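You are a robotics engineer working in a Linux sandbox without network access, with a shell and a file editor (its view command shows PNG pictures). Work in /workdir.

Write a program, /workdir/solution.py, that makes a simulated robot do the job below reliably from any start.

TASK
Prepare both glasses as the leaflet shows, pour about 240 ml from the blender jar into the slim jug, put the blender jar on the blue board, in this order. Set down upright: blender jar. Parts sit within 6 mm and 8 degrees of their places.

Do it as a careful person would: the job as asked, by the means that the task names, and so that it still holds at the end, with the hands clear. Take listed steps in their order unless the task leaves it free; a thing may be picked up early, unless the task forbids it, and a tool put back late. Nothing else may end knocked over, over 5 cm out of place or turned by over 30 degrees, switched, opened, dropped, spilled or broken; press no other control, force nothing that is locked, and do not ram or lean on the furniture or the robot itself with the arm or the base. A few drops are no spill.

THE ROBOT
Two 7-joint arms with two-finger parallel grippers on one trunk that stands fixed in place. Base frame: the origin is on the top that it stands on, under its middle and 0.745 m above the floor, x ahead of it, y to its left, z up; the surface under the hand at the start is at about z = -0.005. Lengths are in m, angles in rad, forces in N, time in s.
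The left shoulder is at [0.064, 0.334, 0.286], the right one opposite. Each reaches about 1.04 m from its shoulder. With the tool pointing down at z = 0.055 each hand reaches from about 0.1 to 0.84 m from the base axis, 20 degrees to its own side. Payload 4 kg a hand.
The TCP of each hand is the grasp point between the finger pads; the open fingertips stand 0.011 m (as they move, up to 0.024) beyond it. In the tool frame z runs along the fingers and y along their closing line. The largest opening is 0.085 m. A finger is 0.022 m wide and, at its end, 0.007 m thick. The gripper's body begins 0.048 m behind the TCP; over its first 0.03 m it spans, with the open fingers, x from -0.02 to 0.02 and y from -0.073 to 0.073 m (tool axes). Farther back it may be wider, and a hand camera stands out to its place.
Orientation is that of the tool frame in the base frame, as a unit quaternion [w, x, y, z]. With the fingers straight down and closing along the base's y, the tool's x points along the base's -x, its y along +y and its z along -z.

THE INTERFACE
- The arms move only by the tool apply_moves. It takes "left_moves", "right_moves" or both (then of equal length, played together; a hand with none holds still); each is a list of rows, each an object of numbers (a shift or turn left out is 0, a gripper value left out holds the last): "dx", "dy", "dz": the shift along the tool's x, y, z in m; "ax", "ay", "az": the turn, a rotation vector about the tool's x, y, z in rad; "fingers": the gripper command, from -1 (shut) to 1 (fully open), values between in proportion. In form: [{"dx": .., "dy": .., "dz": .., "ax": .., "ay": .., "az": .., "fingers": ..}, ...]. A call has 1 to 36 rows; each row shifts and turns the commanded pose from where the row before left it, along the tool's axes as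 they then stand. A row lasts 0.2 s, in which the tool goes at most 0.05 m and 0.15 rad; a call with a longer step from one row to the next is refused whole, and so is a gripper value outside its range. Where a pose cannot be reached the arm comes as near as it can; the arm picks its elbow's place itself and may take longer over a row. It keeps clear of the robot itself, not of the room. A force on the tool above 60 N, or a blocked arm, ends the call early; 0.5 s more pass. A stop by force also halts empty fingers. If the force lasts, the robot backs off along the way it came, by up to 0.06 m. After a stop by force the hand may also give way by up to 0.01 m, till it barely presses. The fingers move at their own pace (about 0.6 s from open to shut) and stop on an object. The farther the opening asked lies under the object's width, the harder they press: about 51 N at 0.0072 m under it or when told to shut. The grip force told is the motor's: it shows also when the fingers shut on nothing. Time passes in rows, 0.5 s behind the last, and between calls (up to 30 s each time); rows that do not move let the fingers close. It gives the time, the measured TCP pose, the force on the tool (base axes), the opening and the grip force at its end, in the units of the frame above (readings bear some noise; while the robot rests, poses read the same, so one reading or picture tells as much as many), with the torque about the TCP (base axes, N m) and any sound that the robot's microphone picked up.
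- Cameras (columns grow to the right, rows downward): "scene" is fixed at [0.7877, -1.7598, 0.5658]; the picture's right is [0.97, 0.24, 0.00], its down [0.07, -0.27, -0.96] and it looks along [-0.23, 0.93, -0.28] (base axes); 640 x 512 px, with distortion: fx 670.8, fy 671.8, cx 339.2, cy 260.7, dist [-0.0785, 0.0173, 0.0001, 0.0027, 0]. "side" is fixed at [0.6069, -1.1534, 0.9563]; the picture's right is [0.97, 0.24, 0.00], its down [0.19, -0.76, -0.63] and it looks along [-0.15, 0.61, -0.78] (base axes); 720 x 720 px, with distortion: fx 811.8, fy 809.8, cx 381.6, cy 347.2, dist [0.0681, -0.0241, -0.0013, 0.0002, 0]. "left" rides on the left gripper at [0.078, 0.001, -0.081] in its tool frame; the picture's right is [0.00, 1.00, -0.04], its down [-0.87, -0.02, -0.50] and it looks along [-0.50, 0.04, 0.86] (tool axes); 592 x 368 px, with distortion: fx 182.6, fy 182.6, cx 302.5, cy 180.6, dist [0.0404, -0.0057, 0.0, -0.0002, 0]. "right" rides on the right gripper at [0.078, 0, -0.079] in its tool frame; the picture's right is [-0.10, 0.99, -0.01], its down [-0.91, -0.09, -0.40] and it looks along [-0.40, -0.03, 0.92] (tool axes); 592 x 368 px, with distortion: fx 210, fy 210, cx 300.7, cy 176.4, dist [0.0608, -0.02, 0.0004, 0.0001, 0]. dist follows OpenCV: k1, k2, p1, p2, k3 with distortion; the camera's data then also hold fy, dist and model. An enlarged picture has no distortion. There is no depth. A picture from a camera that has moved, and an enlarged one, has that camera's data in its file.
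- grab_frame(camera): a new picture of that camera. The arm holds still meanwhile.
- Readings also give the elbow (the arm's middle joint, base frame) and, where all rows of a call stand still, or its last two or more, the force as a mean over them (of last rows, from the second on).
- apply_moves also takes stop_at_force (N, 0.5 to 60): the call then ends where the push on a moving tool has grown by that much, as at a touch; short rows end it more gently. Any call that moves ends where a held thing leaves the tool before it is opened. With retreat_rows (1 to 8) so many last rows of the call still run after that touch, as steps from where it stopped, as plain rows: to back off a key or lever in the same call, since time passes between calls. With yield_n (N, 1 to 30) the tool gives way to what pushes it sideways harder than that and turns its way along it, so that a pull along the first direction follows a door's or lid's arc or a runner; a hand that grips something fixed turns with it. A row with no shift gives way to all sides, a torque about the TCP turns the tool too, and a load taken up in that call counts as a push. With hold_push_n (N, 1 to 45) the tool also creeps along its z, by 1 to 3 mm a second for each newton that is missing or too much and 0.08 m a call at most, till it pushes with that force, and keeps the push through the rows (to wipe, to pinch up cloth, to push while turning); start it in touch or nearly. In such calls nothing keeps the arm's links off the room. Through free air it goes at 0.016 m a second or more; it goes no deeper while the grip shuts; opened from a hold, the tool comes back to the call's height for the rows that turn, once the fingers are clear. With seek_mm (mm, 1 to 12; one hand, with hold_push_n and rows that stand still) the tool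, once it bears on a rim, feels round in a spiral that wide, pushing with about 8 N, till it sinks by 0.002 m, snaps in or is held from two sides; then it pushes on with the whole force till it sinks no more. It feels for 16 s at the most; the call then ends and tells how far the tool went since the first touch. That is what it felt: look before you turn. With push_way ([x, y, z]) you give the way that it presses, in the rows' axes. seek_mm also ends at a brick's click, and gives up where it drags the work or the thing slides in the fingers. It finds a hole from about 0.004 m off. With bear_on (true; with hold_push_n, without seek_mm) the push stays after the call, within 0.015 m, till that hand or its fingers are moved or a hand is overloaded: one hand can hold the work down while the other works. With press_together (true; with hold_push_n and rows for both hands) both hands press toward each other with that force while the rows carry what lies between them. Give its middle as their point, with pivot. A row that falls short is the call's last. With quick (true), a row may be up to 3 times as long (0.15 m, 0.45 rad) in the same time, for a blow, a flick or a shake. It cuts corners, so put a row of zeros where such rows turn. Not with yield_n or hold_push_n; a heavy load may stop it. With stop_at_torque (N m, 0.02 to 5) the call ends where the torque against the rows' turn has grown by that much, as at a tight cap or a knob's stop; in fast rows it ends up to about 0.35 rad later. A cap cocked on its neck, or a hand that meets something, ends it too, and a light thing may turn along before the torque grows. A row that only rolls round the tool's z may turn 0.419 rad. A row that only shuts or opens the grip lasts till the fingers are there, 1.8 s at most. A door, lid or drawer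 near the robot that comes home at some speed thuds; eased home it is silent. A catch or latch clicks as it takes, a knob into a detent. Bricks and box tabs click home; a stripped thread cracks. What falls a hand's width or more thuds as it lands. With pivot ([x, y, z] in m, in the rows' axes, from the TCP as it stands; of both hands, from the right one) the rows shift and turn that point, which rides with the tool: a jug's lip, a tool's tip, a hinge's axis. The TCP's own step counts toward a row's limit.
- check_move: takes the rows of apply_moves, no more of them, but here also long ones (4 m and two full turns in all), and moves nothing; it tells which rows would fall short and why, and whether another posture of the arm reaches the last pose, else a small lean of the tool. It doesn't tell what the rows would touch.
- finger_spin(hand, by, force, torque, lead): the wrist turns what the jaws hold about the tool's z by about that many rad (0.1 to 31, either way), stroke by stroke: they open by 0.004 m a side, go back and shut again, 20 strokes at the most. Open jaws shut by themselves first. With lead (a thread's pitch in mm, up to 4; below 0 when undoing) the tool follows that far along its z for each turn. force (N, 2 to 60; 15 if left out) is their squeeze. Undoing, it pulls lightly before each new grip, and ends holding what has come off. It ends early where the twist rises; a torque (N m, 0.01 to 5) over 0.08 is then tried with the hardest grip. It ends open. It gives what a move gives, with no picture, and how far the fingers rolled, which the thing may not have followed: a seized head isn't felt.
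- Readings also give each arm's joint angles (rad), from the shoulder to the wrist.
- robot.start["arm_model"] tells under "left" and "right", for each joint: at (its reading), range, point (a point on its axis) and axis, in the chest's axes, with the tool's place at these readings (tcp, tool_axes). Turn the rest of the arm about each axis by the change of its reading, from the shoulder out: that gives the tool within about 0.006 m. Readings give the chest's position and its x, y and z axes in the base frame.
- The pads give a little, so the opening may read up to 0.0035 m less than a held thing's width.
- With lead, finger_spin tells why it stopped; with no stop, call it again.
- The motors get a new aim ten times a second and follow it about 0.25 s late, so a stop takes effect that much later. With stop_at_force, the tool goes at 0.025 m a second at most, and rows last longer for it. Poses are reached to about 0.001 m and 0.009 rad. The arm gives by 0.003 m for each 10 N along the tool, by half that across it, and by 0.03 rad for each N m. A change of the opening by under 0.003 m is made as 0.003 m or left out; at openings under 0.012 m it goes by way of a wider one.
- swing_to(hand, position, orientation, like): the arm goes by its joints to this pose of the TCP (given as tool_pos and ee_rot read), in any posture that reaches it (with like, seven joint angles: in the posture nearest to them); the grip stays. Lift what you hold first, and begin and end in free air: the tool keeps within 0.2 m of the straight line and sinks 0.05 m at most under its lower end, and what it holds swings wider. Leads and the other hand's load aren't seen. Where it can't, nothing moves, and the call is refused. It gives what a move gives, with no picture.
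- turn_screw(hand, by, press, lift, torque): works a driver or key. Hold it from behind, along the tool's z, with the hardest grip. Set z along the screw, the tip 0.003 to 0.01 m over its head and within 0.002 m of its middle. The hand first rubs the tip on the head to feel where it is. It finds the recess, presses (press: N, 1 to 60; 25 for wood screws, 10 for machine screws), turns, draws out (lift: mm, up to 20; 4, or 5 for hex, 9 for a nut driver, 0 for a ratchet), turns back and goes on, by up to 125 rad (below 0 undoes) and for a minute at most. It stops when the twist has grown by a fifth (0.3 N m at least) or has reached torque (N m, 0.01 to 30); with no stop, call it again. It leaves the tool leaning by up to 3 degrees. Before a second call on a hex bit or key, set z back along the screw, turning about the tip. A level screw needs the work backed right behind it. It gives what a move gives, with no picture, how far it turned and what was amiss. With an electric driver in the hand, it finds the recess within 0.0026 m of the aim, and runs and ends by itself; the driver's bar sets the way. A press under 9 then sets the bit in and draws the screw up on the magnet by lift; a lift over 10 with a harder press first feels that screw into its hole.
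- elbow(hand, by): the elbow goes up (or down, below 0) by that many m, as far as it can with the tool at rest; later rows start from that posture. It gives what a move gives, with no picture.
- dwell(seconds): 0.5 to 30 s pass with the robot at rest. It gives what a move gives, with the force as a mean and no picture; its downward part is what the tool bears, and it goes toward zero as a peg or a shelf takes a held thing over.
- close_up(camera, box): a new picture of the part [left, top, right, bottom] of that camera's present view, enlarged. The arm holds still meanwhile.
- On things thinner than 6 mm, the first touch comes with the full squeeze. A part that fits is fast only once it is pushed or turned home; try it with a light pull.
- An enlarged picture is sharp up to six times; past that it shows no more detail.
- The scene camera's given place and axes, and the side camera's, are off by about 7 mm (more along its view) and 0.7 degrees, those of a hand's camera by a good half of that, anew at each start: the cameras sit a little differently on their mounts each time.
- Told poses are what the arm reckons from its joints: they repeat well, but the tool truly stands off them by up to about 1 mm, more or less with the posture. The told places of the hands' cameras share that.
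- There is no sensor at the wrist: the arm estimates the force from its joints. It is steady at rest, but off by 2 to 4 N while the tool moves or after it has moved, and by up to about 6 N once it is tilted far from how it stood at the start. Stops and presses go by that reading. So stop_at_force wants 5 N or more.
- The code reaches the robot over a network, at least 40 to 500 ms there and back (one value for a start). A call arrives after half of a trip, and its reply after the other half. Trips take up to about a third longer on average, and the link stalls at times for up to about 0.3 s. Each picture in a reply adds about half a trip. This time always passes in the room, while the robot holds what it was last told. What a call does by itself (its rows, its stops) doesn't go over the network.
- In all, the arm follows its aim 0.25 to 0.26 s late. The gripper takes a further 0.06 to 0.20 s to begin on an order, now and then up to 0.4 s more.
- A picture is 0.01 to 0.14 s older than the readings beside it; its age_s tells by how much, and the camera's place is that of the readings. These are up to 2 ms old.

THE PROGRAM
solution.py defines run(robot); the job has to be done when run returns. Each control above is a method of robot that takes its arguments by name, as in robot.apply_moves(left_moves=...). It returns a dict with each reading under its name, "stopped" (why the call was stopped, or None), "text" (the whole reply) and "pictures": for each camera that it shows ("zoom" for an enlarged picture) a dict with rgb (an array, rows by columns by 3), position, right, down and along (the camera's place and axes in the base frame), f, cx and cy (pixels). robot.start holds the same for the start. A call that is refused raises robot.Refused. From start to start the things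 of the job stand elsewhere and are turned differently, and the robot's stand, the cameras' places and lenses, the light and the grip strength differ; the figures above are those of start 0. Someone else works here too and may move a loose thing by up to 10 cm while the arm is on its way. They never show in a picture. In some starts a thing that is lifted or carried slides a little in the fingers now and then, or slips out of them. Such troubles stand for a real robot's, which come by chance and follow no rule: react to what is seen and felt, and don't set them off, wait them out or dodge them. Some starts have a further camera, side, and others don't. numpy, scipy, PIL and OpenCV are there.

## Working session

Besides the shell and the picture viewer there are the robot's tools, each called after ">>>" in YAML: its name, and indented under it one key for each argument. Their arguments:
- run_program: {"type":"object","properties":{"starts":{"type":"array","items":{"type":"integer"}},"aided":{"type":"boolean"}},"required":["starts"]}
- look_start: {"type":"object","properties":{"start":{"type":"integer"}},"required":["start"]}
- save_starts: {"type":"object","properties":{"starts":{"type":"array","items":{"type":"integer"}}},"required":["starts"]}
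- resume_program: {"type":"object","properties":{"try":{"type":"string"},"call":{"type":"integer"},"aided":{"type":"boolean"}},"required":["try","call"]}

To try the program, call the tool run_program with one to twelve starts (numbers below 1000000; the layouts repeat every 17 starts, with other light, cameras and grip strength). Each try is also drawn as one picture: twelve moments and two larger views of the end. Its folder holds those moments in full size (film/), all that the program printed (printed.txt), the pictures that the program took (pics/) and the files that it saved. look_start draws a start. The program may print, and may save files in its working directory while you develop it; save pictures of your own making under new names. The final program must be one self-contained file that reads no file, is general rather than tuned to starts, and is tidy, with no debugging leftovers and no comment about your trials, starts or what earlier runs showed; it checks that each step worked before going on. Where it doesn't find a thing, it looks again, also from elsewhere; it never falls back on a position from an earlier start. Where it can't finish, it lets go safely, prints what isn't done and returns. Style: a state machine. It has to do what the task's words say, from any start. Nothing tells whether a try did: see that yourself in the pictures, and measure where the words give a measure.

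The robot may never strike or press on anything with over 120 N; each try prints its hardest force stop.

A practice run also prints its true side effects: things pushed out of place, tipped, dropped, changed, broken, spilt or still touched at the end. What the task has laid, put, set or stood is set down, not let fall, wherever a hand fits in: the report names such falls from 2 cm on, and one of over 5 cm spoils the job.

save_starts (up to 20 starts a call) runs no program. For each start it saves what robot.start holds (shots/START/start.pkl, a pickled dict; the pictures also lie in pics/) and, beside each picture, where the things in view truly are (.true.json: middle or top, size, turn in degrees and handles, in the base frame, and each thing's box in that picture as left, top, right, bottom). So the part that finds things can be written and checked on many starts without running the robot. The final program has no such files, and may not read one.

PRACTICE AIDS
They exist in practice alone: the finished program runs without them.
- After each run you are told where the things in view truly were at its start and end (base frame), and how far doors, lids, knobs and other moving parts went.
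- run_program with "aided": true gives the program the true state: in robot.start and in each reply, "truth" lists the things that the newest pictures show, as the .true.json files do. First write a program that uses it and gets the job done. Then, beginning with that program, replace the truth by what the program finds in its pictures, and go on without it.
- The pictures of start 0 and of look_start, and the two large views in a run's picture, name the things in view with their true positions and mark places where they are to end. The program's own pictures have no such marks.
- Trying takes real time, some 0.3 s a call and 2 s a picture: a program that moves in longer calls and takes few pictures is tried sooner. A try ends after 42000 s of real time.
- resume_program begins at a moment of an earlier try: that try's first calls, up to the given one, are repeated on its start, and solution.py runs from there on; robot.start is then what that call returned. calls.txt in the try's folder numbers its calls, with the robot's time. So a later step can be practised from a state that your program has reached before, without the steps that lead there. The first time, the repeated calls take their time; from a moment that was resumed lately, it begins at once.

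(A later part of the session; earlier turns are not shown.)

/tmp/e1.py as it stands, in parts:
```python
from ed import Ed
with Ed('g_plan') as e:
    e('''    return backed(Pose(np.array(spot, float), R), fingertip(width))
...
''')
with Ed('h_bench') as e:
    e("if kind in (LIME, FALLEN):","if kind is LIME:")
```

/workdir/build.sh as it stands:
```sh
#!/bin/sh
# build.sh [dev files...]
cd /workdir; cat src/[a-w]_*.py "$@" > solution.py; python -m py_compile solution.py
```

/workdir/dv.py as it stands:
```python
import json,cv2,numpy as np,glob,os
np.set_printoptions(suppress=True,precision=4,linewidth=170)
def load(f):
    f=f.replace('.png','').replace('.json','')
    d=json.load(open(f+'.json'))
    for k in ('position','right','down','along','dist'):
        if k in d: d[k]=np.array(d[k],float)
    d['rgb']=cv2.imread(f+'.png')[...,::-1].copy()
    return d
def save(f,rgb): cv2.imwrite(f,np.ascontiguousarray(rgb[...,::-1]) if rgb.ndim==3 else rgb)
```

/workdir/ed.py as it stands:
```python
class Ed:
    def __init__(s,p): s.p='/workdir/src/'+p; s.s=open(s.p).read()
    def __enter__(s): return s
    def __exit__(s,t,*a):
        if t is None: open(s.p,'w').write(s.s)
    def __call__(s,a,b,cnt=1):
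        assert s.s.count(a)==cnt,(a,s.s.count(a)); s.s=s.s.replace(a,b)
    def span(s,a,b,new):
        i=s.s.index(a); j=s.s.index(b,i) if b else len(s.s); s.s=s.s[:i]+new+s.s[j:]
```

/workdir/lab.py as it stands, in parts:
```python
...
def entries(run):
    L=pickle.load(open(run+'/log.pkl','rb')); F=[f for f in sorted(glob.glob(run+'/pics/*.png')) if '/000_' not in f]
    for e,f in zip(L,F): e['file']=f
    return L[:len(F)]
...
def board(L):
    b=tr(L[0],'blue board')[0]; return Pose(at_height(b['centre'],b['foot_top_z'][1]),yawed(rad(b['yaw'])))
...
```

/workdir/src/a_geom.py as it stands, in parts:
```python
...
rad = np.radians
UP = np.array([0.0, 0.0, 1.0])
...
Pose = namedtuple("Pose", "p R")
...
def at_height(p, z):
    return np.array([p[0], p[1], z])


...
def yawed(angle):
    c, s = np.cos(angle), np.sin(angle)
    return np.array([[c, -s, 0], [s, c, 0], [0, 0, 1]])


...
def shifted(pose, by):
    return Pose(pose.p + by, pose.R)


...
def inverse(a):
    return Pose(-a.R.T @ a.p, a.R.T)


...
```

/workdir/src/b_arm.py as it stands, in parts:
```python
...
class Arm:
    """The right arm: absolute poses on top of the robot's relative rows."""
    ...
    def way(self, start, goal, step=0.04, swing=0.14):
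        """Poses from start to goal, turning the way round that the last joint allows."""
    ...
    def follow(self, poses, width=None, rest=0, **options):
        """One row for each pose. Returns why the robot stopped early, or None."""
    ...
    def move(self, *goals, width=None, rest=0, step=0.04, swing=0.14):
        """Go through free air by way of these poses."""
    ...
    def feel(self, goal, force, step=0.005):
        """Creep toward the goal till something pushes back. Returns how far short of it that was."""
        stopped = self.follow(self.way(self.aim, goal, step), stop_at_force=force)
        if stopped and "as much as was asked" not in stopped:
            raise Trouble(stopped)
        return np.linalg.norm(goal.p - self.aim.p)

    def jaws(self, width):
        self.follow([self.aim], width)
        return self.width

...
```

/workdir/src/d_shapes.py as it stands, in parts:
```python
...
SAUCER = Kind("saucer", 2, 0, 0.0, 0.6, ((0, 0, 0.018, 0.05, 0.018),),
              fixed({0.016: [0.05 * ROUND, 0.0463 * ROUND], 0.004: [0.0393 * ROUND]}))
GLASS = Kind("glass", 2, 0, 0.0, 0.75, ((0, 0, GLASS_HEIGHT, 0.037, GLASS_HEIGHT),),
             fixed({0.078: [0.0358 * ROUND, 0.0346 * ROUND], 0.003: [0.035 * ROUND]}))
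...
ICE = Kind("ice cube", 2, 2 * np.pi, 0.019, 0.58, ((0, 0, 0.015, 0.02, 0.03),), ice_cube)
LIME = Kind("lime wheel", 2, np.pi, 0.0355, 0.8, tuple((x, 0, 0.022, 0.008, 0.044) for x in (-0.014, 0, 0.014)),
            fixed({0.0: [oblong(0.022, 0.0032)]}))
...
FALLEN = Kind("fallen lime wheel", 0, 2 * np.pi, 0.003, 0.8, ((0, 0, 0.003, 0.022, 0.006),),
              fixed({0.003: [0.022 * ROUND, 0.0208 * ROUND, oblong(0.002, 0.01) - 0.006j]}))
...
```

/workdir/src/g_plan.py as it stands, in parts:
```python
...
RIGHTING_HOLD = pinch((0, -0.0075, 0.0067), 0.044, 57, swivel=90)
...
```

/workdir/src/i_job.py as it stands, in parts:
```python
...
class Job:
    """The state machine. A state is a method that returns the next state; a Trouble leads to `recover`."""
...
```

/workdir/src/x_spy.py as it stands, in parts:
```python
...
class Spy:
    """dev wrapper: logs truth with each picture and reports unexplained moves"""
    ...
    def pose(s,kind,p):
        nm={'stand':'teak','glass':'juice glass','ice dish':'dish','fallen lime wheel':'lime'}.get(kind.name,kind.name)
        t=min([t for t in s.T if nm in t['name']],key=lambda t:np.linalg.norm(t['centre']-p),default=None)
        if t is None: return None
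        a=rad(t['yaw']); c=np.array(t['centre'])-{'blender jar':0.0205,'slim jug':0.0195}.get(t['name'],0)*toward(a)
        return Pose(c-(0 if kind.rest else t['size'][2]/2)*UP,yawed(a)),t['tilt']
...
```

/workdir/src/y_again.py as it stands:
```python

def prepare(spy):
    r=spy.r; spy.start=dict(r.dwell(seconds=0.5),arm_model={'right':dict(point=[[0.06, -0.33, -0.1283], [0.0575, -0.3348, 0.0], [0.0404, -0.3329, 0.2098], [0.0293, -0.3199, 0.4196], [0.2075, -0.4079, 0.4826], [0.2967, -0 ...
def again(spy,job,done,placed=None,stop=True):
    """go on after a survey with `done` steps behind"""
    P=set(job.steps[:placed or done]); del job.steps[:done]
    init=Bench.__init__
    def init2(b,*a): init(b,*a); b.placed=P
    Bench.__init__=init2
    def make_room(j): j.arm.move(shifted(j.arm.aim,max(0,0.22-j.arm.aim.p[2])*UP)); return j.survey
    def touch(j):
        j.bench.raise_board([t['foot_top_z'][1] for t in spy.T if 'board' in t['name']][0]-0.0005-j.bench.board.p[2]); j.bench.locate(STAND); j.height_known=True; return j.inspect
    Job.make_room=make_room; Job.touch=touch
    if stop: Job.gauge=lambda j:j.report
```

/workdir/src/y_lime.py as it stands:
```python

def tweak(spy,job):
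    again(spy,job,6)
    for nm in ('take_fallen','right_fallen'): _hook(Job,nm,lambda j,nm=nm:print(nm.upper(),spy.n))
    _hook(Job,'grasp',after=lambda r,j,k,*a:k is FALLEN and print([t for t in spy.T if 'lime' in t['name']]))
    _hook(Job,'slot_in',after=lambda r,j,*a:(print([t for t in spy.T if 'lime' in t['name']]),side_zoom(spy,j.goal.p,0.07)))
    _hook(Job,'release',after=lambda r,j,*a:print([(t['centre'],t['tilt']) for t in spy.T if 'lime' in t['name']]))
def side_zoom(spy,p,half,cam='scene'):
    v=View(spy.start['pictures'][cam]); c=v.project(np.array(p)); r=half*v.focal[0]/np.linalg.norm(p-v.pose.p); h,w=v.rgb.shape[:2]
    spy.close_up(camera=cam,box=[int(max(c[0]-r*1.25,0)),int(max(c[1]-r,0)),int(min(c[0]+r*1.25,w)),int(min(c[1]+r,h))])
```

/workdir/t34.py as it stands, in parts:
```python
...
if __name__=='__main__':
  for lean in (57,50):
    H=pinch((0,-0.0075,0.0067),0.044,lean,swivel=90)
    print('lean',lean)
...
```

```bash
cd /workdir && sed -i "s/Ed('g_plan')/Ed('g_plan.py')/; s/Ed('h_bench')/Ed('h_bench.py')/" /tmp/e1.py && PYTHONPATH=. python /tmp/e1.py && sed -i 's/for lean in (57,50):/for lean in (57,50,45):/; s/H=pinch((0,-0.0075,0.0067),0.044,lean,swivel=90)/H=edge_pinch(lean,0,90)/' t34.py && python t34.py
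```

```text
lean 57
 1.29/200  4.13/ 80  2.36/180  3.47/ 80  9.20/ 80 18.58/ 80 20.52/ 80 31.76/ 80 99.00/200 99.00/160  0.89/180 99.00/140
 1.82/ 80  1.18/ 80  1.77/ 80  5.56/ 80 21.18/ 60 99.00/160 99.00/ 60 99.00/160 88.98/220 52.32/180  0.06/180 99.00/180
 2.31/ 80  1.22/180  2.78/ 60  8.78/ 60  1.42/200  6.91/180 99.00/180  0.71/200 60.53/220  6.22/180  0.10/180  0.31/160
 1.52/180  1.62/ 60  1.54/ 60  1.99/160  4.07/180  1.80/200  8.77/160  1.27/180  2.12/200  0.94/180  0.10/160  0.06/160
 2.46/160  1.54/160  1.90/160  1.34/220  0.89/200  0.56/200  1.09/180  3.90/200  0.36/180  1.35/160  0.11/160  0.04/160
 2.91/ 40  2.60/ 40  1.86/ 40  1.11/ 40  0.80/200  0.65/200  3.98/220  0.13/180  2.39/140  4.03/140  0.05/160  0.05/160
goal 0 [np.float64(0.4), np.float64(6.82)]
goal 1 [np.float64(0.04), np.float64(64.04)]
lean 50
 1.77/200  2.07/280  3.73/180  6.10/ 80 11.39/ 80 18.29/ 80 19.27/ 80 54.31/ 80 99.00/180 99.00/160  1.03/180 99.00/200
 2.15/ 80  1.56/ 80  2.93/180  6.07/ 60 19.28/ 60 99.00/ 60 99.00/ 60 99.00/ 80 81.64/220 58.65/180  0.04/180 99.00/180
 3.14/260  1.72/180  3.93/ 60 10.13/120  1.22/200  6.49/180 99.00/180  0.22/200 45.12/220  5.63/200  0.08/180  0.29/160
 2.22/ 60  2.40/ 60  1.83/220  2.94/160  3.62/180  1.48/200  7.84/160  0.54/180  2.05/200  0.91/180  0.05/160  0.02/160
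 2.50/ 40  2.27/ 40  1.95/220  1.22/220  0.76/200  0.39/200  0.81/200  3.70/200  0.23/180  0.99/160  0.05/160  0.02/160
 2.97/160  3.26/220  2.14/220  1.24/200  0.69/200  0.48/200  2.27/220  0.10/180  1.69/140  3.56/140  0.03/160  0.04/160
goal 0 [np.float64(0.58), np.float64(27.56)]
goal 1 [np.float64(0.08), np.float64(32.99)]
lean 45
 1.34/260  1.76/280  4.20/280  3.74/ 60  4.75/ 60  8.17/ 60 11.51/ 60 22.12/ 60 99.00/180 99.00/160  1.15/180 99.00/200
 2.16/260  1.77/ 80  4.59/180  4.17/ 60 19.63/ 60 99.00/ 40 87.26/ 40 99.00/ 80 91.72/220 64.25/180  0.04/180 99.00/180
 2.88/260  2.07/240  3.26/200  9.64/120  1.10/200  6.26/180 99.00/180  0.18/200 41.95/220  5.09/200  0.07/180  0.30/160
 3.01/ 60  2.49/240  1.61/220  4.46/160  3.39/180  1.43/200  7.50/160  0.45/180  2.15/200  0.95/180  0.02/160  0.01/160
 2.43/ 40  2.51/ 40  1.77/220  1.11/220  0.66/200  0.32/200  0.68/180  3.21/220  0.19/180  0.68/140  0.03/160  0.02/160
 2.92/160  3.08/220  1.96/200  1.08/200  0.60/200  0.39/200  1.46/240  0.08/180  1.24/140  3.30/140  0.02/160  0.04/160
goal 0 [np.float64(1.31), np.float64(41.09)]
goal 1 [np.float64(0.12), np.float64(25.4)]
lime at [-0.16  0.02  0.  ]
[np.float64(0.85), np.float64(1.36), np.float64(1.82), np.float64(1.36), np.float64(1.82), np.float64(1.36), np.float64(0.85), np.float64(1.36), np.float64(3.81), np.float64(3.09), np.float64(20.7), np.float64(3.88), np.float64(18.04), np.float64(2.58), np.float64(20.69), np.float64(3.88), np.float64(52.44), np.float64(18.78), np.float64(35.27), np.float64(7.19), np.float64(33.27), np.float64(17.71), np.float64(35.27), np.float64(7.19)]
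[ 0.23 -0.12  0.  ] 119.99999999999999 0.04594532385342559 0.034545284058610924 0.4782133116146424 9.16029143333435
[ 0.36 -0.44  0.07] 0.0;[ 0.37 -0.47  0.13] 0.01;[ 0.38 -0.49  0.17] 0.0;[ 0.39 -0.51  0.17] 0.01;[ 0.39 -0.53  0.17] 0.0;[ 0.4  -0.56  0.17] 0.0;[ 0.41 -0.58  0.17] 0.0;[ 0.42 -0.6   0.17] 0.0;[ 0.43 -0.62  0.17] 0.0;[ 0.44 -0.65  0.17] 0.0;[ 0.45 -0.67  0.17] 0.0;[ 0.46 -0.69  0.17] 0.0;[ 0.47 -0.71  0.17] 0.0;[ 0.47 -0.74  0.17] 0.0;[ 0.48 -0.76  0.17] 0.0;[ 0.49 -0.78  0.17] 0.0;[ 0.5  -0.81  0.13] 0.0;[ 0.51 -0.83  0.07] 0.0;
[(1.29, 2), (0.44, 570), (0.44, 565), (0.43, 267)] [(0.59, 8), (0.49, 580), (0.43, 268), (0.37, 571)] 1.3
[(1.54, 2), (0.55, 569), (0.52, 231), (0.46, 266)] [(0.84, 4), (0.58, 580), (0.46, 241), (0.43, 265)] 1.2
[(1.55, 2), (0.55, 248), (0.53, 269), (0.43, 293)] [(0.8, 4), (0.51, 580), (0.47, 270), (0.4, 619)] 1.2
[(1.54, 2), (0.47, 569), (0.43, 129), (0.42, 268)] [(0.83, 4), (0.6, 580), (0.45, 285), (0.41, 591)] 1.2
[(1.54, 3), (0.47, 285), (0.46, 329), (0.44, 219)] [(0.83, 5), (0.51, 567), (0.44, 191), (0.43, 339)] 1.3
[(1.52, 2), (0.57, 558), (0.52, 230), (0.44, 287)] [(0.8, 10), (0.65, 568), (0.42, 231), (0.41, 288)] 1.4
[(1.57, 2), (0.52, 557), (0.5, 329), (0.48, 469)] [(0.84, 8), (0.6, 567), (0.44, 585), (0.43, 338)] 1.4
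[(1.55, 2), (0.55, 233), (0.45, 290), (0.41, 199)] [(0.81, 9), (0.49, 298), (0.41, 568), (0.4, 192)] 1.5
[(1.54, 2), (0.45, 288), (0.44, 557), (0.43, 74)] [(0.8, 9), (0.59, 567), (0.43, 472), (0.42, 586)] 1.2
[(1.59, 2), (0.58, 556), (0.49, 329), (0.42, 199)] [(0.85, 8), (0.67, 567), (0.48, 338), (0.46, 190)] 1.2
```

```bash
cd /workdir && cat > /tmp/e2.py <<'EOF'
from ed import Ed
with Ed('i_job.py') as e:
    e('''        # The ice comes a second time, as a check: setting the lime wheels may make it slide.
        self.steps = [(kind, side) for kind in (SAUCER, GLASS, ICE, LIME, ICE) for side in (0, 1)]''',
'''        # Lime wheels and ice come a second time, as a check: the lightest touch shifts them.
        self.steps = [(kind, side) for kind in (SAUCER, GLASS, ICE, LIME, LIME, ICE) for side in (0, 1)]''')
with Ed('y_again.py') as e:
    e("b.placed=P","b.placed=P; b.loose_extra=1")
EOF
PYTHONPATH=. python /tmp/e2.py && sed -i 's/; b.loose_extra=1//' src/y_again.py && ./build.sh src/x_spy.py src/y_again.py src/y_lime.py && echo ok
```

```text
ok
```

>>> resume_program:
  try: "029_start103"
  call: 216
  aided: true

```text
start 103: the program ran to its end; ended at 1178 s after 230 calls; force stops 0; side effects: none; picture: runs/033_start103/film.png
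truly, at the start (base frame, m): teak glass stand middle [0.483, -0.57, 0.01], turned -54.0 degrees; steel glass saucer middle [0.313, -0.577, 0.011], turned 139.0 degrees; juice glass middle [0.387, -0.373, 0.041], turned -11.0 degrees; big ice cube middle [0.445, -0.728, 0.021], turned 89.0 degrees; lime wheel middle [0.248, -0.37, 0.038], turned -138.0 degrees; steel glass saucer middle [0.212, -0.485, 0.011], turned 163.0 degrees; juice glass middle [0.579, -0.767, 0.041], turned 159.0 degrees; big ice cube middle [0.389, -0.723, 0.021], turned -156.0 degrees; lime wheel middle [0.292, -0.331, 0.038], turned -138.0 degrees; blender jar middle [0.685, -0.66, 0.059], turned 82.0 degrees; slim jug middle [0.59, -0.529, 0.07], turned 148.0 degrees; blue board middle [0.452, -0.577, -0.004], turned -48.0 degrees; basket middle [0.443, 0.07, 0.005], turned 131.0 degrees; napkin middle [0.284, -0.069, 0.005], its own corners [[0.299, -0.122, -0.009], [0.209, -0.076, 0.013], [0.227, -0.078, 0.004], [0.377, -0.075, -0.009]], 29% lying open
truly, at the end (base frame, m): teak glass stand middle [0.483, -0.57, 0.01], turned -54.0 degrees; steel glass saucer middle [0.519, -0.618, 0.023], turned 103.0 degrees; juice glass middle [0.447, -0.516, 0.057], turned -24.0 degrees; big ice cube middle [0.519, -0.618, 0.037], turned -54.0 degrees; lime wheel middle [0.494, -0.83, 0.005], turned 120.0 degrees; steel glass saucer middle [0.447, -0.519, 0.023], turned 143.0 degrees; juice glass middle [0.519, -0.618, 0.057], turned -152.0 degrees; big ice cube middle [0.446, -0.516, 0.037], turned -51.0 degrees; lime wheel middle [0.443, -0.482, 0.092], turned 96.0 degrees; blender jar middle [0.685, -0.66, 0.059], turned 82.0 degrees; slim jug middle [0.59, -0.529, 0.07], turned 148.0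 degrees; blue board middle [0.453, -0.577, -0.004], turned -48.0 degrees; oval ice dish middle [0.417, -0.73, 0.008], turned -175.0 degrees; small steel cup middle [0.27, -0.35, 0.022], turned -48.0 degrees; juice leaflet middle [0.691, -0.344, 0.123], turned -47.0 degrees; napkin middle [0.284, -0.069, 0.005], its own corners [[0.299, -0.122, -0.009], [0.209, -0.076, 0.013], [0.227, -0.078, 0.004], [0.377, -0.075, -0.009]], 29% lying open
truly, parts that move: yellow sweet box right front ear turns from 90 (shut) to 0 (open) degrees: -0 at the start, -0 to -0 on the way, -0 at the end; yellow sweet box right side turns from 90 (shut) to 0 (open) degrees: 0 at the start, 0 to 0 on the way, 0 at the end; yellow sweet box inner wall turns from 90 (shut) to 0 (open) degrees: 0 at the start, 0 to 0 on the way, 0 at the end
```

```bash
cd /workdir && cut -c1-330 runs/033_start103/printed.txt | head -70
```

```text
SURVEY 1 t546 lime wheel0
   20 z0 -0.0003 by -0.0073 [0.002]
   20 survey stand:2 blender jar:2 ice dish:3 slim jug:2 lime wheel:5 lime wheel:16 ice cube:1 ice cube:2 saucer:1 glass:1 saucer:3 glass:3
   20 z0 0.0015 by 0.0018 [0.002]
   22 fit stand 0.84 [-1.4  1.3] -1 true[ 2.9 -0.9  0.5] y-0 t0
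   24 fit glass 1.36 [0.9 0.7] 0 true[ 0.7 -0.1  0. ] y-0 t0
FETCH 24 t607 lime wheel0
   26 fit lime wheel 1.58 [1.7 3.7] -89 true[ 0.1 -1.1  1. ] y-0 t0
   26 strain 0.47
   28 fit lime wheel 1.48 [-1.6  1.4] -1 true[ 1.5 -0.3  1. ] y1 t0
   30 grasp b-30 s0 f0 w 0.0059 44.4 F [ 0.2 -0.3  1.1] true[-0.2  0.3  1.4] y1 t1 j3 -0.9
PLACE 30 t623 lime wheel0
   32 carry b-30 s0 f0 w 0.0059 45.4 F [-0.1  0.   0.1] true[0.2 0.5 1.3] y-0 t0 j3 -0.6
   34 slot_in b-30 s0 f0 w 0.0059 43.9 F [ 0.5 -0.1 -1.4] true[-0.1  0.2  1. ] y-0 t0 j3 -0.6
[{'name': 'lime wheel', 'centre': [0.359, -0.444, 0.005], 'size': [0.044, 0.006, 0.044], 'yaw': -62.0, 'tilt': 90, 'foot_top_z': [0.002, 0.009]}, {'name': 'lime wheel', 'centre': [0.443, -0.481, 0.093], 'size': [0.044, 0.006, 0.044], 'yaw': 96.0, 'tilt': 0, 'foot_top_z': [0.071, 0.116]}]
[([0.359, -0.444, 0.005], 90), ([0.443, -0.482, 0.092], 0)]
   39 fit glass 1.27 [-0.8  1.8] 0 true[0.8 0.  0. ] y-0 t0
   39 fit lime wheel 1.26 [ 0.2 -0.7] -0 true[-1.7  0.6  0. ] y0 t0
   43 fit glass 1.38 [0.5 0.5] 0 true[ 0.4 -0.5  0. ] y0 t0
FETCH 43 t661 lime wheel1
   45 fit lime wheel 0.56 [-18.   -4.8] 81 true[  4.8  -1.2 -32. ] y85 t90
   61 survey stand:2 blender jar:2 ice dish:4 slim jug:2 lime wheel:31 ice cube:1 ice cube:3 saucer:1 lime wheel:4 glass:1 saucer:2 glass:4
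   63 fit lime wheel 0.42 [-21.2 -21.1] -39 true[-0.6  1.3 55. ] y4 t0
   65 fit lime wheel 0.59 [-17.4  -8.4] 81 true[  4.4  -1.  -32. ] y86 t90
   67 fit lime wheel 0.38 [ 16.8 -20.8] -37 true[-4.7  3.6 55. ] y1 t0
   83 survey stand:2 blender jar:2 ice dish:5 slim jug:1 lime wheel:28 ice cube:1 ice cube:3 saucer:1 lime wheel:4 glass:1 saucer:2 glass:4
   85 fit lime wheel 0.58 [-13.7 -21.1] -35 true[-6.   1.8 55. ] y-1 t0
   87 fit lime wheel 0.57 [-19.9  -2.4] 80 true[  5.   -1.1 -32. ] y86 t90
   89 fit lime wheel 0.00 [-20.6 -21.2] 8 true[-421.7  391.5   55. ] y-43 t0
fetch: no lime wheel is found
RECOVER 89 t787 lime wheel1
   107 survey stand:2 blender jar:2 ice dish:3 slim jug:1 lime wheel:16 ice cube:2 ice cube:3 saucer:2 lime wheel:3 glass:2 saucer:2 glass:3
   111 fit glass 1.39 [-0.6 -1.5] -0 true[ 0.4 -0.3  0. ] y0 t0
FETCH 111 t844 lime wheel1
   113 fit fallen lime wheel 1.30 [-0.3  0.1] 1 true[ 2.6 -1.   0.5] y0 t90
TAKE_FALLEN 113
   116 fit fallen lime wheel 1.28 [1.7 0.7] 0 true[ 0.9 -1.7  0.5] y-0 t90
   118 grasp b0 s-0 f0 w 0.0436 18.9 F [ 1.5  0.1 -0.6] true[ 2.8 -1.1  0.2] y-0 t90 j3 -0.0
[{'name': 'lime wheel', 'centre': [0.359, -0.444, 0.005], 'size': [0.044, 0.006, 0.044], 'yaw': -62.0, 'tilt': 90, 'foot_top_z': [0.002, 0.009]}, {'name': 'lime wheel', 'centre': [0.443, -0.482, 0.092], 'size': [0.044, 0.006, 0.044], 'yaw': 96.0, 'tilt': 0, 'foot_top_z': [0.069, 0.115]}]
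   121 carry b0 s-0 f0 w 0.0436 18.7 F [ 1.4  1.5 -0.2] true[ 2.2 -0.5 -0.2] y0 t90 j3 0.6
   122 short 3.5
   122 lower b0 s-0 f0 w 0.0436 18.1 F [ 0.5  0.9 -0.6] true[ 3.  -0.2  0. ] y0 t90 j3 0.6
[([0.505, -0.824, 0.005], 90), ([0.443, -0.482, 0.092], 0)]
FETCH 124 t894 lime wheel1
   128 fit fallen lime wheel 1.26 [2.8 0.8] -1 true[ 0.8 -0.1  0.5] y1 t90
TAKE_FALLEN 128
   130 fit fallen lime wheel 1.24 [-1.2 -0.1] -0 true[ 2.1 -0.1  0.5] y1 t90
[([0.502, -0.825, 0.005], 90), ([0.443, -0.482, 0.092], 0)]
take_fallen: the fallen lime wheel is not in the fingers
RECOVER 134 t916 lime wheel1
   152 survey stand:2 blender jar:2 ice dish:5 slim jug:1 lime wheel:40 ice cube:1 ice cube:3 saucer:1 lime wheel:4 glass:1 saucer:2 glass:4
   156 fit glass 1.37 [-0.3 -0.9] -0 true[ 0.3 -0.4  0. ] y0 t0
FETCH 156 t978 lime wheel1
   158 fit fallen lime wheel 1.27 [0.6 0.4] 2 true[ 0.  -0.4  0.5] y1 t90
TAKE_FALLEN 158
   160 fit fallen lime wheel 1.26 [-1.5 -0.2] 0 true[ 1.5 -0.2  0.5] y1 t90
[([0.5, -0.827, 0.005], 90), ([0.443, -0.482, 0.092], 0)]
take_fallen: the fallen lime wheel is not in the fingers
RECOVER 164 t999 lime wheel1
   182 survey stand:2 blender jar:2 ice dish:3 slim jug:1 lime wheel:40 ice cube:2 ice cube:3 saucer:2 lime wheel:3 glass:2 saucer:2 glass:4
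   186 fit glass 1.36 [-0.7 -1.2] 0 true[ 0.3 -0.2  0. ] y-0 t0
FETCH 186 t1061 lime wheel1
   188 fit fallen lime wheel 1.28 [0.3 0.4] 2 true[-0.2  0.   0.5] y0 t90
TAKE_FALLEN 188
   190 fit fallen lime wheel 1.26 [-1.5 -0.3] -1 true[1.3 0.3 0.5] y1 t90
[([0.499, -0.828, 0.005], 90), ([0.443, -0.482, 0.092], 0)]
take_fallen: the fallen lime wheel is not in the fingers
RECOVER 194 t1081 lime wheel1
   212 survey stand:2 blender jar:2 ice dish:3 slim jug:1 lime wheel:29 ice cube:2 ice cube:3 saucer:2 lime wheel:3 glass:2 saucer:2 glass:3
   216 fit glass 1.36 [ 0.1 -1.3] 0 true[ 0.2 -0.4  0. ] y0 t0
```

```bash
cd /workdir && ls runs/033_start103 && sed -n 344,352p runs/033_start103/calls.txt | cut -c1-300; cat pick.py; python - <<'EOF'
from lab import *
L=entries('runs/033_start103')
print([(i,e['n']) for i,e in enumerate(L) if 110<e['n']<135])
EOF
```

```text
calls.txt
film
film.png
log.pkl
miss.npy
pics
printed.txt
solution.py
344 896.5 s apply_moves
345 898.6 s swing_to
346 900.0 s apply_moves
347 900.4 s close_up
348 906.9 s apply_moves
349 907.2 s close_up
350 910.5 s apply_moves
351 912.3 s apply_moves
352 914.3 s apply_moves
import sys,glob,cv2,numpy as np
r=sys.argv[1]; F=[f for f in sorted(glob.glob('runs/'+r+'/pics/*.png'),key=lambda f:int(f.split('/')[-1].split('_')[0])) if '/000_' not in f]
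K=[int(a) for a in sys.argv[3:]]; cols=int(sys.argv[2]); w=1400//cols; h=w*3//4
W=np.zeros((h*-(-len(K)//cols),w*cols,3),np.uint8)
for i,k in enumerate(K):
    im=cv2.imread(F[k]); s=min(w/im.shape[1],h/im.shape[0]); im=cv2.resize(im,None,fx=s,fy=s,interpolation=cv2.INTER_AREA)[:h,:w]
    cv2.putText(im,str(k),(4,20),0,0.7,(0,255,255),2); W[i//cols*h:i//cols*h+im.shape[0],i%cols*w:i%cols*w+im.shape[1]]=im
cv2.imwrite('tmp/pick.png',W)
[(48, 111), (49, 113), (50, 116), (51, 128), (52, 130)]
```

```bash
cd /workdir && python pick.py 033_start103 4 49 50 51 52
```

```text
(no output)
```

View /workdir/tmp/pick.png

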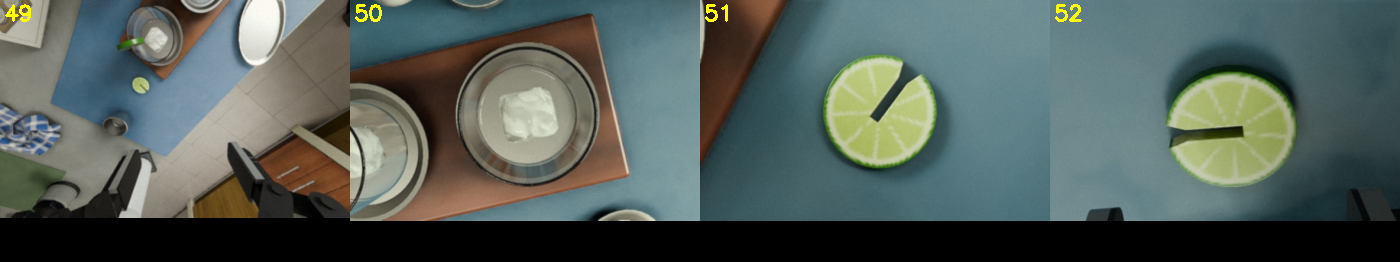

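```bash
cd /workdir && python pick.py 033_start103 3 53 54
```

```text
(no output)
```

View /workdir/tmp/pick.png

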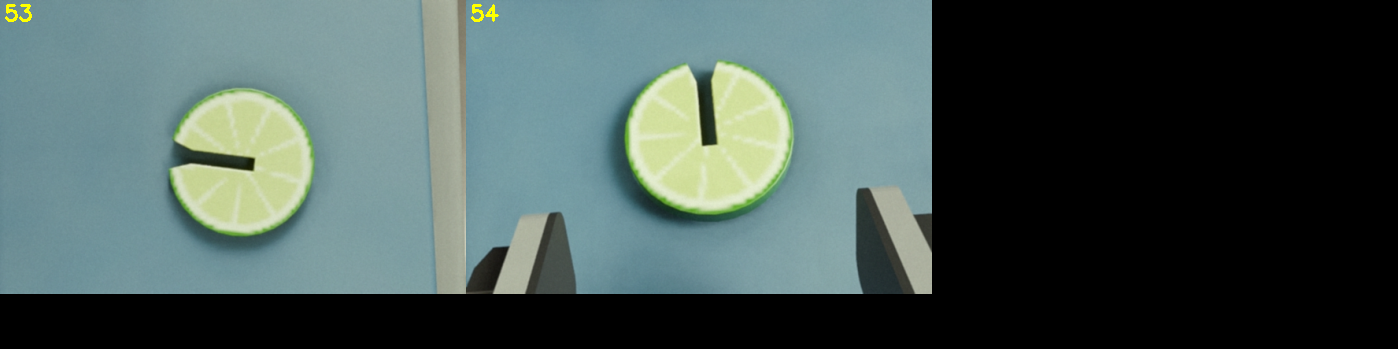

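```bash
cd /workdir && cat > src/y_edge.py <<'EOF'

def run(robot):
    spy=Spy(robot); print(robot.start['right_gripper_width'],robot.start['right_grip_force'],robot.start['right_ft_force'],robot.start['right_tool_pos'])
    prepare(spy); job=spy.job=Job(spy); arm=job.arm
    def show(tag):
        spy.close_up(camera='right',box=[200,150,400,300])
        t=min([t for t in spy.T if 'lime' in t['name']],key=lambda t:np.linalg.norm(t['centre']-arm.pose.p))
        print(tag,arm.width,arm.squeeze,arm.force,t['centre'],t['tilt'],'in tool',(t['centre']-arm.pose.p)@arm.pose.R*1000,'planned',inverse(RIGHTING_HOLD).p*1000)
    show('shut')
    side_zoom(spy,arm.pose.p,0.05)
    arm.move(shifted(arm.aim,0.01*UP),step=0.004,rest=2); show('lifted')
    arm.move(shifted(arm.aim,-0.01*UP),step=0.004,rest=2); arm.jaws(0.05); show('open')
    print(arm.feel(shifted(arm.aim,-0.01*UP),5,0.001),arm.pose.p); show('down')
    arm.jaws(0.039); show('shut')
    arm.move(shifted(arm.aim,0.012*UP),step=0.004,rest=2); show('lifted'); print(' '*2600)
EOF
./build.sh src/x_spy.py src/y_again.py src/y_lime.py src/y_edge.py
```

```text
(no output)
```

>>> resume_program:
  try: "033_start103"
  call: 351
  aided: true

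```text
start 103: the program crashed; ended at 917 s after 6 calls; force stops 0; side effects: the hand isn't clear of juice lime1; picture: runs/034_start103/film.png
truly, at the start (base frame, m): teak glass stand middle [0.483, -0.57, 0.01], turned -54.0 degrees; steel glass saucer middle [0.313, -0.577, 0.011], turned 139.0 degrees; juice glass middle [0.387, -0.373, 0.041], turned -11.0 degrees; big ice cube middle [0.445, -0.728, 0.021], turned 89.0 degrees; lime wheel middle [0.248, -0.37, 0.038], turned -138.0 degrees; steel glass saucer middle [0.212, -0.485, 0.011], turned 163.0 degrees; juice glass middle [0.579, -0.767, 0.041], turned 159.0 degrees; big ice cube middle [0.389, -0.723, 0.021], turned -156.0 degrees; lime wheel middle [0.292, -0.331, 0.038], turned -138.0 degrees; blender jar middle [0.685, -0.66, 0.059], turned 82.0 degrees; slim jug middle [0.59, -0.529, 0.07], turned 148.0 degrees; blue board middle [0.452, -0.577, -0.004], turned -48.0 degrees; basket middle [0.443, 0.07, 0.005], turned 131.0 degrees; napkin middle [0.284, -0.069, 0.005], its own corners [[0.299, -0.122, -0.009], [0.209, -0.076, 0.013], [0.227, -0.078, 0.004], [0.377, -0.075, -0.009]], 29% lying open
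truly, at the end (base frame, m): teak glass stand middle [0.483, -0.57, 0.01], turned -54.0 degrees; steel glass saucer middle [0.519, -0.618, 0.023], turned 103.0 degrees; juice glass middle [0.447, -0.516, 0.057], turned -24.0 degrees; big ice cube middle [0.519, -0.618, 0.037], turned -54.0 degrees; lime wheel middle [0.5, -0.826, 0.005], turned 119.0 degrees; steel glass saucer middle [0.447, -0.519, 0.023], turned 143.0 degrees; juice glass middle [0.519, -0.618, 0.057], turned -152.0 degrees; big ice cube middle [0.446, -0.516, 0.037], turned -51.0 degrees; lime wheel middle [0.443, -0.482, 0.092], turned 96.0 degrees; blender jar middle [0.685, -0.66, 0.059], turned 82.0 degrees; slim jug middle [0.59, -0.529, 0.07], turned 148.0 degrees; blue board middle [0.453, -0.577, -0.004], turned -48.0 degrees; oval ice dish middle [0.417, -0.73, 0.008], turned -175.0 degrees; yellow sweet box right front ear middle [0.816, -0.872, -0.008], turned to -0.0 degrees (shut 90.0, open 0.0); yellow sweet box inner wall middle [0.87, -0.76, -0.008], turned to 0.0 degrees (shut 90.0, open 0.0); mango sweet middle [0.806, -0.592, 0.034], turned 133.0 degrees
truly, parts that move: yellow sweet box right front ear turns from 90 (shut) to 0 (open) degrees: -0 at the start, -0 to -0 on the way, -0 at the end; yellow sweet box right side turns from 90 (shut) to 0 (open) degrees: 0 at the start, 0 to 0 on the way, 0 at the end; yellow sweet box inner wall turns from 90 (shut) to 0 (open) degrees: 0 at the start, 0 to 0 on the way, 0 at the end
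0.0396 14.3 [0.6, 2.3, 7.0] [0.4954, -0.831, 0.0308]
shut 0.0396 14.2 [1.  2.6 5.8] [0.504, -0.828, 0.008] 90 in tool [-14.4064   1.3474  19.2023] planned [-9.7252 -0.     19.5141]
!!STOP 3 917.2 stopped in row 4 (right hand): the held thing left the tool; the commanded pose is now the measured one
Traceback (most recent call last):
  File "solution.py", line 1529, in run
    arm.move(shifted(arm.aim,0.01*UP),step=0.004,rest=2); show('lifted')
    ~~~~~~~~^^^^^^^^^^^^^^^^^^^^^^^^^^^^^^^^^^^^^^^^^^^^
  File "solution.py", line 254, in move
    raise Trouble(stopped)
<run_path>.Trouble: stopped in row 4 (right hand): the held thing left the tool; the commanded pose is now the measured one
```

```bash
cd /workdir && cat > src/y_edge.py <<'EOF'

def run(robot):
    spy=Spy(robot); print(robot.start['right_gripper_width'],robot.start['right_grip_force'],robot.start['right_ft_force'],robot.start['right_tool_pos'],robot.start['right_joint angles'],robot.start['stopped'])
    prepare(spy); job=spy.job=Job(spy); arm=job.arm
    def show(tag):
        spy.close_up(camera='right',box=[200,150,400,300])
        t=min([t for t in spy.T if 'lime' in t['name']],key=lambda t:np.linalg.norm(t['centre']-arm.pose.p))
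        print(tag,arm.pose.p,arm.aim.p,'lean %.1f'%np.degrees(np.arccos(-arm.pose.R[2,2])),arm.width,arm.squeeze,arm.force,t['centre'],t['tilt'],'in tool',((t['centre']-arm.pose.p)@arm.pose.R*1000).round(1))
    print('planned',inverse(RIGHTING_HOLD).p*1000)
    show('there')
    side_zoom(spy,arm.pose.p,0.05)
    print(arm.feel(shifted(arm.aim,-0.012*UP),5,0.001)); show('down')
    side_zoom(spy,arm.pose.p,0.05)
    arm.move(shifted(arm.aim,0.002*UP),rest=2); show('up2')
    arm.jaws(0.047); show('47')
    arm.jaws(0.039); show('shut')
    arm.follow(arm.way(arm.aim,shifted(arm.aim,0.012*UP),0.004),rest=2); show('lifted')
EOF
./build.sh src/x_spy.py src/y_again.py src/y_lime.py src/y_edge.py
```

```text
(no output)
```

>>> resume_program:
  try: "033_start103"
  call: 350
  aided: true

```text
start 103: the program ran to its end; ended at 924 s after 16 calls; force stops 0; side effects: none; picture: runs/035_start103/film.png
truly, at the start (base frame, m): teak glass stand middle [0.483, -0.57, 0.01], turned -54.0 degrees; steel glass saucer middle [0.313, -0.577, 0.011], turned 139.0 degrees; juice glass middle [0.387, -0.373, 0.041], turned -11.0 degrees; big ice cube middle [0.445, -0.728, 0.021], turned 89.0 degrees; lime wheel middle [0.248, -0.37, 0.038], turned -138.0 degrees; steel glass saucer middle [0.212, -0.485, 0.011], turned 163.0 degrees; juice glass middle [0.579, -0.767, 0.041], turned 159.0 degrees; big ice cube middle [0.389, -0.723, 0.021], turned -156.0 degrees; lime wheel middle [0.292, -0.331, 0.038], turned -138.0 degrees; blender jar middle [0.685, -0.66, 0.059], turned 82.0 degrees; slim jug middle [0.59, -0.529, 0.07], turned 148.0 degrees; blue board middle [0.452, -0.577, -0.004], turned -48.0 degrees; basket middle [0.443, 0.07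, 0.005], turned 131.0 degrees; napkin middle [0.284, -0.069, 0.005], its own corners [[0.299, -0.122, -0.009], [0.209, -0.076, 0.013], [0.227, -0.078, 0.004], [0.377, -0.075, -0.009]], 29% lying open
truly, at the end (base frame, m): teak glass stand middle [0.483, -0.57, 0.01], turned -54.0 degrees; steel glass saucer middle [0.519, -0.618, 0.023], turned 103.0 degrees; juice glass middle [0.447, -0.516, 0.057], turned -24.0 degrees; big ice cube middle [0.519, -0.618, 0.037], turned -54.0 degrees; lime wheel middle [0.356, -0.448, 0.005], turned -60.0 degrees; steel glass saucer middle [0.447, -0.519, 0.023], turned 143.0 degrees; juice glass middle [0.519, -0.618, 0.057], turned -152.0 degrees; big ice cube middle [0.446, -0.516, 0.037], turned -51.0 degrees; lime wheel middle [0.443, -0.482, 0.092], turned 96.0 degrees; blender jar middle [0.685, -0.66, 0.059], turned 82.0 degrees; slim jug middle [0.59, -0.529, 0.07], turned 148.0 degrees; blue board middle [0.453, -0.577, -0.004], turned -48.0 degrees; oval ice dish middle [0.417, -0.73, 0.008], turned -175.0 degrees; yellow sweet box right front ear middle [0.816, -0.872, -0.008], turned to -0.0 degrees (shut 90.0, open 0.0); yellow sweet box inner wall middle [0.87, -0.76, -0.008], turned to 0.0 degrees (shut 90.0, open 0.0); mango sweet middle [0.806, -0.592, 0.034], turned 133.0 degrees
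truly, parts that move: yellow sweet box right front ear turns from 90 (shut) to 0 (open) degrees: -0 at the start, -0 to -0 on the way, -0 at the end; yellow sweet box right side turns from 90 (shut) to 0 (open) degrees: 0 at the start, 0 to 0 on the way, 0 at the end; yellow sweet box inner wall turns from 90 (shut) to 0 (open) degrees: 0 at the start, 0 to 0 on the way, 0 at the end
0.054 0.0 [2.2, 0.6, -1.0] [0.4955, -0.83, 0.0233] [-1.414, 1.395, -0.476, 0.862, -0.531, 1.211, 2.044] None
planned [-9.7252 -0.     19.5141]
there [ 0.495  -0.8305  0.0239] [ 0.495  -0.8305  0.0239] lean 56.8 0.054 0.1 [ 2.4  0.5 -1.3] [0.443, -0.482, 0.092] 0 in tool [ 125.4 -329.5   67.2]
0.011
down [ 0.495  -0.8306  0.0229] [ 0.495  -0.8305  0.0229] lean 56.8 0.054 0.0 [ 1.2  1.4 -0.4] [0.443, -0.482, 0.092] 0 in tool [ 126.2 -329.6   66.7]
up2 [ 0.495  -0.8305  0.0249] [ 0.495  -0.8305  0.0249] lean 56.8 0.054 0.0 [ 1.3  0.9 -1.6] [0.443, -0.482, 0.092] 0 in tool [ 124.5 -329.5   67.7]
47 [ 0.495  -0.8304  0.0248] [ 0.495  -0.8305  0.0249] lean 56.8 0.0468 0.0 [ 1.3  0.9 -1.6] [0.443, -0.482, 0.092] 0 in tool [ 124.6 -329.4   67.6]
shut [ 0.495  -0.8304  0.0248] [ 0.495  -0.8305  0.0249] lean 56.8 0.0389 0.1 [ 1.3  0.9 -1.7] [0.443, -0.482, 0.092] 0 in tool [ 124.6 -329.4   67.6]
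lifted [ 0.4951 -0.8303  0.0369] [ 0.495  -0.8305  0.0369] lean 56.8 0.0389 0.2 [ 1.7 -0.5 -2.4] [0.443, -0.482, 0.092] 0 in tool [ 114.6 -329.1   75. ]
```

```bash
cd /workdir && cat > src/y_edge.py <<'EOF'

_tw=tweak
def tweak(spy,job):
    _tw(spy,job); arm=job.arm; touch=Job.touch
    def touch2(j):
        r=touch(j); t=[t for t in spy.T if 'lime' in t['name'] and t['tilt']>45][0]
        j.bench.loose[FALLEN]=[Pose(at_height(t['centre'],j.bench.board.p[2]+0.003),yawed(rad(t['yaw'])))]; return r
    Job.touch=touch2
    def show(tag):
        r=spy.close_up(camera='right',box=[220,170,380,280])
        t=min([t for t in spy.T if 'lime' in t['name']],key=lambda t:np.linalg.norm(t['centre']-arm.pose.p))
        print(tag,spy.n,arm.pose.p,arm.aim.p,'lean %.1f'%np.degrees(np.arccos(-arm.pose.R[2,2])),arm.width,arm.squeeze,arm.force,t['centre'],t['tilt'],t['foot_top_z'],'in tool',((t['centre']-arm.pose.p)@arm.pose.R*1000).round(1))
    jaws=Arm.jaws
    def jaws2(a,w):
        if job.load and job.load.hold is RIGHTING_HOLD:
            print('planned',inverse(RIGHTING_HOLD).p*1000); show('there')
            for x in (0.049,0.0455,0.042,w): jaws(a,x); show('jaws'); print(spy.last['text'][:200].split('\n')[0])
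            side_zoom(spy,arm.pose.p,0.05)
        else: jaws(a,w)
    Arm.jaws=jaws2
MOST_TROUBLES=0
EOF
./build.sh src/x_spy.py src/y_again.py src/y_lime.py src/y_edge.py
```

```text
(no output)
```

>>> resume_program:
  try: "029_start103"
  call: 216
  aided: true

```text
start 103: the program ran to its end; ended at 692 s after 60 calls; force stops 0; side effects: none; picture: runs/036_start103/film.png
truly, at the start (base frame, m): teak glass stand middle [0.483, -0.57, 0.01], turned -54.0 degrees; steel glass saucer middle [0.313, -0.577, 0.011], turned 139.0 degrees; juice glass middle [0.387, -0.373, 0.041], turned -11.0 degrees; big ice cube middle [0.445, -0.728, 0.021], turned 89.0 degrees; lime wheel middle [0.248, -0.37, 0.038], turned -138.0 degrees; steel glass saucer middle [0.212, -0.485, 0.011], turned 163.0 degrees; juice glass middle [0.579, -0.767, 0.041], turned 159.0 degrees; big ice cube middle [0.389, -0.723, 0.021], turned -156.0 degrees; lime wheel middle [0.292, -0.331, 0.038], turned -138.0 degrees; blender jar middle [0.685, -0.66, 0.059], turned 82.0 degrees; slim jug middle [0.59, -0.529, 0.07], turned 148.0 degrees; blue board middle [0.452, -0.577, -0.004], turned -48.0 degrees; basket middle [0.443, 0.07, 0.005], turned 131.0 degrees; napkin middle [0.284, -0.069, 0.005], its own corners [[0.299, -0.122, -0.009], [0.209, -0.076, 0.013], [0.227, -0.078, 0.004], [0.377, -0.075, -0.009]], 29% lying open
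truly, at the end (base frame, m): teak glass stand middle [0.483, -0.57, 0.01], turned -54.0 degrees; steel glass saucer middle [0.519, -0.618, 0.023], turned 103.0 degrees; juice glass middle [0.447, -0.518, 0.057], turned -24.0 degrees; big ice cube middle [0.519, -0.618, 0.037], turned -54.0 degrees; lime wheel middle [0.518, -0.81, 0.005], turned 119.0 degrees; steel glass saucer middle [0.447, -0.519, 0.023], turned 143.0 degrees; juice glass middle [0.519, -0.618, 0.057], turned -152.0 degrees; big ice cube middle [0.446, -0.518, 0.037], turned -51.0 degrees; lime wheel middle [0.292, -0.331, 0.038], turned -138.0 degrees; blender jar middle [0.685, -0.66, 0.059], turned 82.0 degrees; slim jug middle [0.59, -0.529, 0.07], turned 148.0 degrees; blue board middle [0.453, -0.577, -0.004], turned -48.0 degrees; oval ice dish middle [0.417, -0.73, 0.008], turned -175.0 degrees; small steel cup middle [0.27, -0.35, 0.022], turned -48.0 degrees; juice leaflet middle [0.691, -0.344, 0.123], turned -47.0 degrees; napkin middle [0.284, -0.069, 0.005], its own corners [[0.299, -0.122, -0.009], [0.209, -0.076, 0.013], [0.227, -0.078, 0.004], [0.377, -0.075, -0.009]], 29% lying open
truly, parts that move: yellow sweet box right front ear turns from 90 (shut) to 0 (open) degrees: -0 at the start, -0 to -0 on the way, -0 at the end; yellow sweet box inner wall turns from 90 (shut) to 0 (open) degrees: 0 at the start, 0 to 0 on the way, 0 at the end
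```

```bash
cd /workdir && grep -v "^\[{" runs/036_start103/printed.txt | cut -c1-260 | sed -n 6,50p
```

```text
   24 fit glass 1.35 [-1.3  0.7] 0 true[0.8 0.  0. ] y0 t0
FETCH 24 t608 lime wheel0
   26 fit fallen lime wheel 1.30 [-2.4  0.6] 0 true[ 2.4 -0.6  0.5] y-0 t90
TAKE_FALLEN 26
   29 fit fallen lime wheel 1.27 [2.1 0.7] -0 true[ 0.3 -1.3  0.5] y0 t90
   31 grasp b0 s0 f0 w 0.0436 18.8 F [0.9 0.6 0. ] true[ 1.9 -0.7  0.3] y-0 t90 j3 -1.0
   34 carry b0 s0 f0 w 0.0436 19.1 F [-0.6 -1.3 -0.6] true[ 0.9 -0.2  0.3] y-0 t90 j3 -0.4
   35 short 3.2
   35 lower b0 s0 f0 w 0.0436 18.5 F [-0.5  0.1  0.7] true[ 1.  -0.5  0.3] y-0 t90 j3 -0.4
[([0.524, -0.809, 0.005], 90), ([0.292, -0.331, 0.038], 0)]
FETCH 37 t654 lime wheel0
   41 fit fallen lime wheel 1.29 [ 0.  -0.6] -1 true[-0.1 -0.5  0.5] y1 t90
TAKE_FALLEN 41
   43 fit fallen lime wheel 1.24 [-1.2 -0.4] 0 true[ 1.1 -0.1  0.5] y1 t90
planned [-9.7252 -0.     19.5141]
there 45 [ 0.5136 -0.8144  0.0232] [ 0.5139 -0.8146  0.0233] lean 56.9 0.054 0.1 [ 0.  -0.8 -1.9] [0.524, -0.809, 0.005] 90 [0.002, 0.009] in tool [-8.9  0.4 19.7]
jaws 47 [ 0.5133 -0.8147  0.0235] [ 0.5139 -0.8146  0.0233] lean 56.9 0.0491 0.1 [ 0.3 -0.6 -2. ] [0.524, -0.809, 0.005] 90 [0.002, 0.009] in tool [-8.9  0.3 20.3]
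time: 673.7
jaws 49 [ 0.5133 -0.8147  0.0236] [ 0.5139 -0.8146  0.0233] lean 56.9 0.0461 0.1 [ 0.2 -0.1 -1.5] [0.524, -0.809, 0.005] 90 [0.002, 0.009] in tool [-9.   0.3 20.3]
time: 675.8
!!STOP 50 678.8 stopped in row 1 (right hand): the held thing left the tool; the commanded pose is now the measured one
jaws 51 [ 0.5135 -0.8129  0.0251] [ 0.5135 -0.8129  0.0251] lean 57.3 0.0436 8.5 [ 0.5  0.6 -1. ] [0.521, -0.811, 0.006] 90 [0.0, 0.013] in tool [-12.    2.2  16.6]
time: 678.8
jaws 53 [ 0.5137 -0.8146  0.031 ] [ 0.5135 -0.8129  0.0251] lean 57.5 0.0392 7.9 [0.6 2.1 4.1] [0.52, -0.81, 0.007] 90 [-0.001, 0.015] in tool [-16.1  -0.9  19.4]
time: 680.6
[([0.518, -0.81, 0.005], 90), ([0.292, -0.331, 0.038], 0)]
take_fallen: the fallen lime wheel is not in the fingers
GIVE_UP 56 t686 lime wheel0
WITHDRAW 56 t686 lime wheel0
Not done: the left lime wheel is not in its place; the right lime wheel is not in its place; the left ice cube is not in its place; the right ice cube is not in its place; the jug is seen to hold 0 ml instead of 240; the blender jar is not seen to stand on the
END saucer true[-0.4  0.9  0. ] y0 t0 true[-2.   0.9  0. ] y-0 t0
END glass true[-1.2  1.4 -0.5] y-0 t0 true[-2.   0.9 -0.5] y0 t0
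END ice cube true[-1.8  0.6 -0. ] y3 t0 true[-2.   0.9 -0. ] y0 t0
END lime wheel true[169.  134.  -54.5] y-54 t0 true[  40.9 -174.   -87.5] y-37 t90
END [('jar', 0, 0.059), ('jug', 0, 0.07)]
FIN 57 691.7 24.094495273
                                                                                                                                                                                                                                                                    
```

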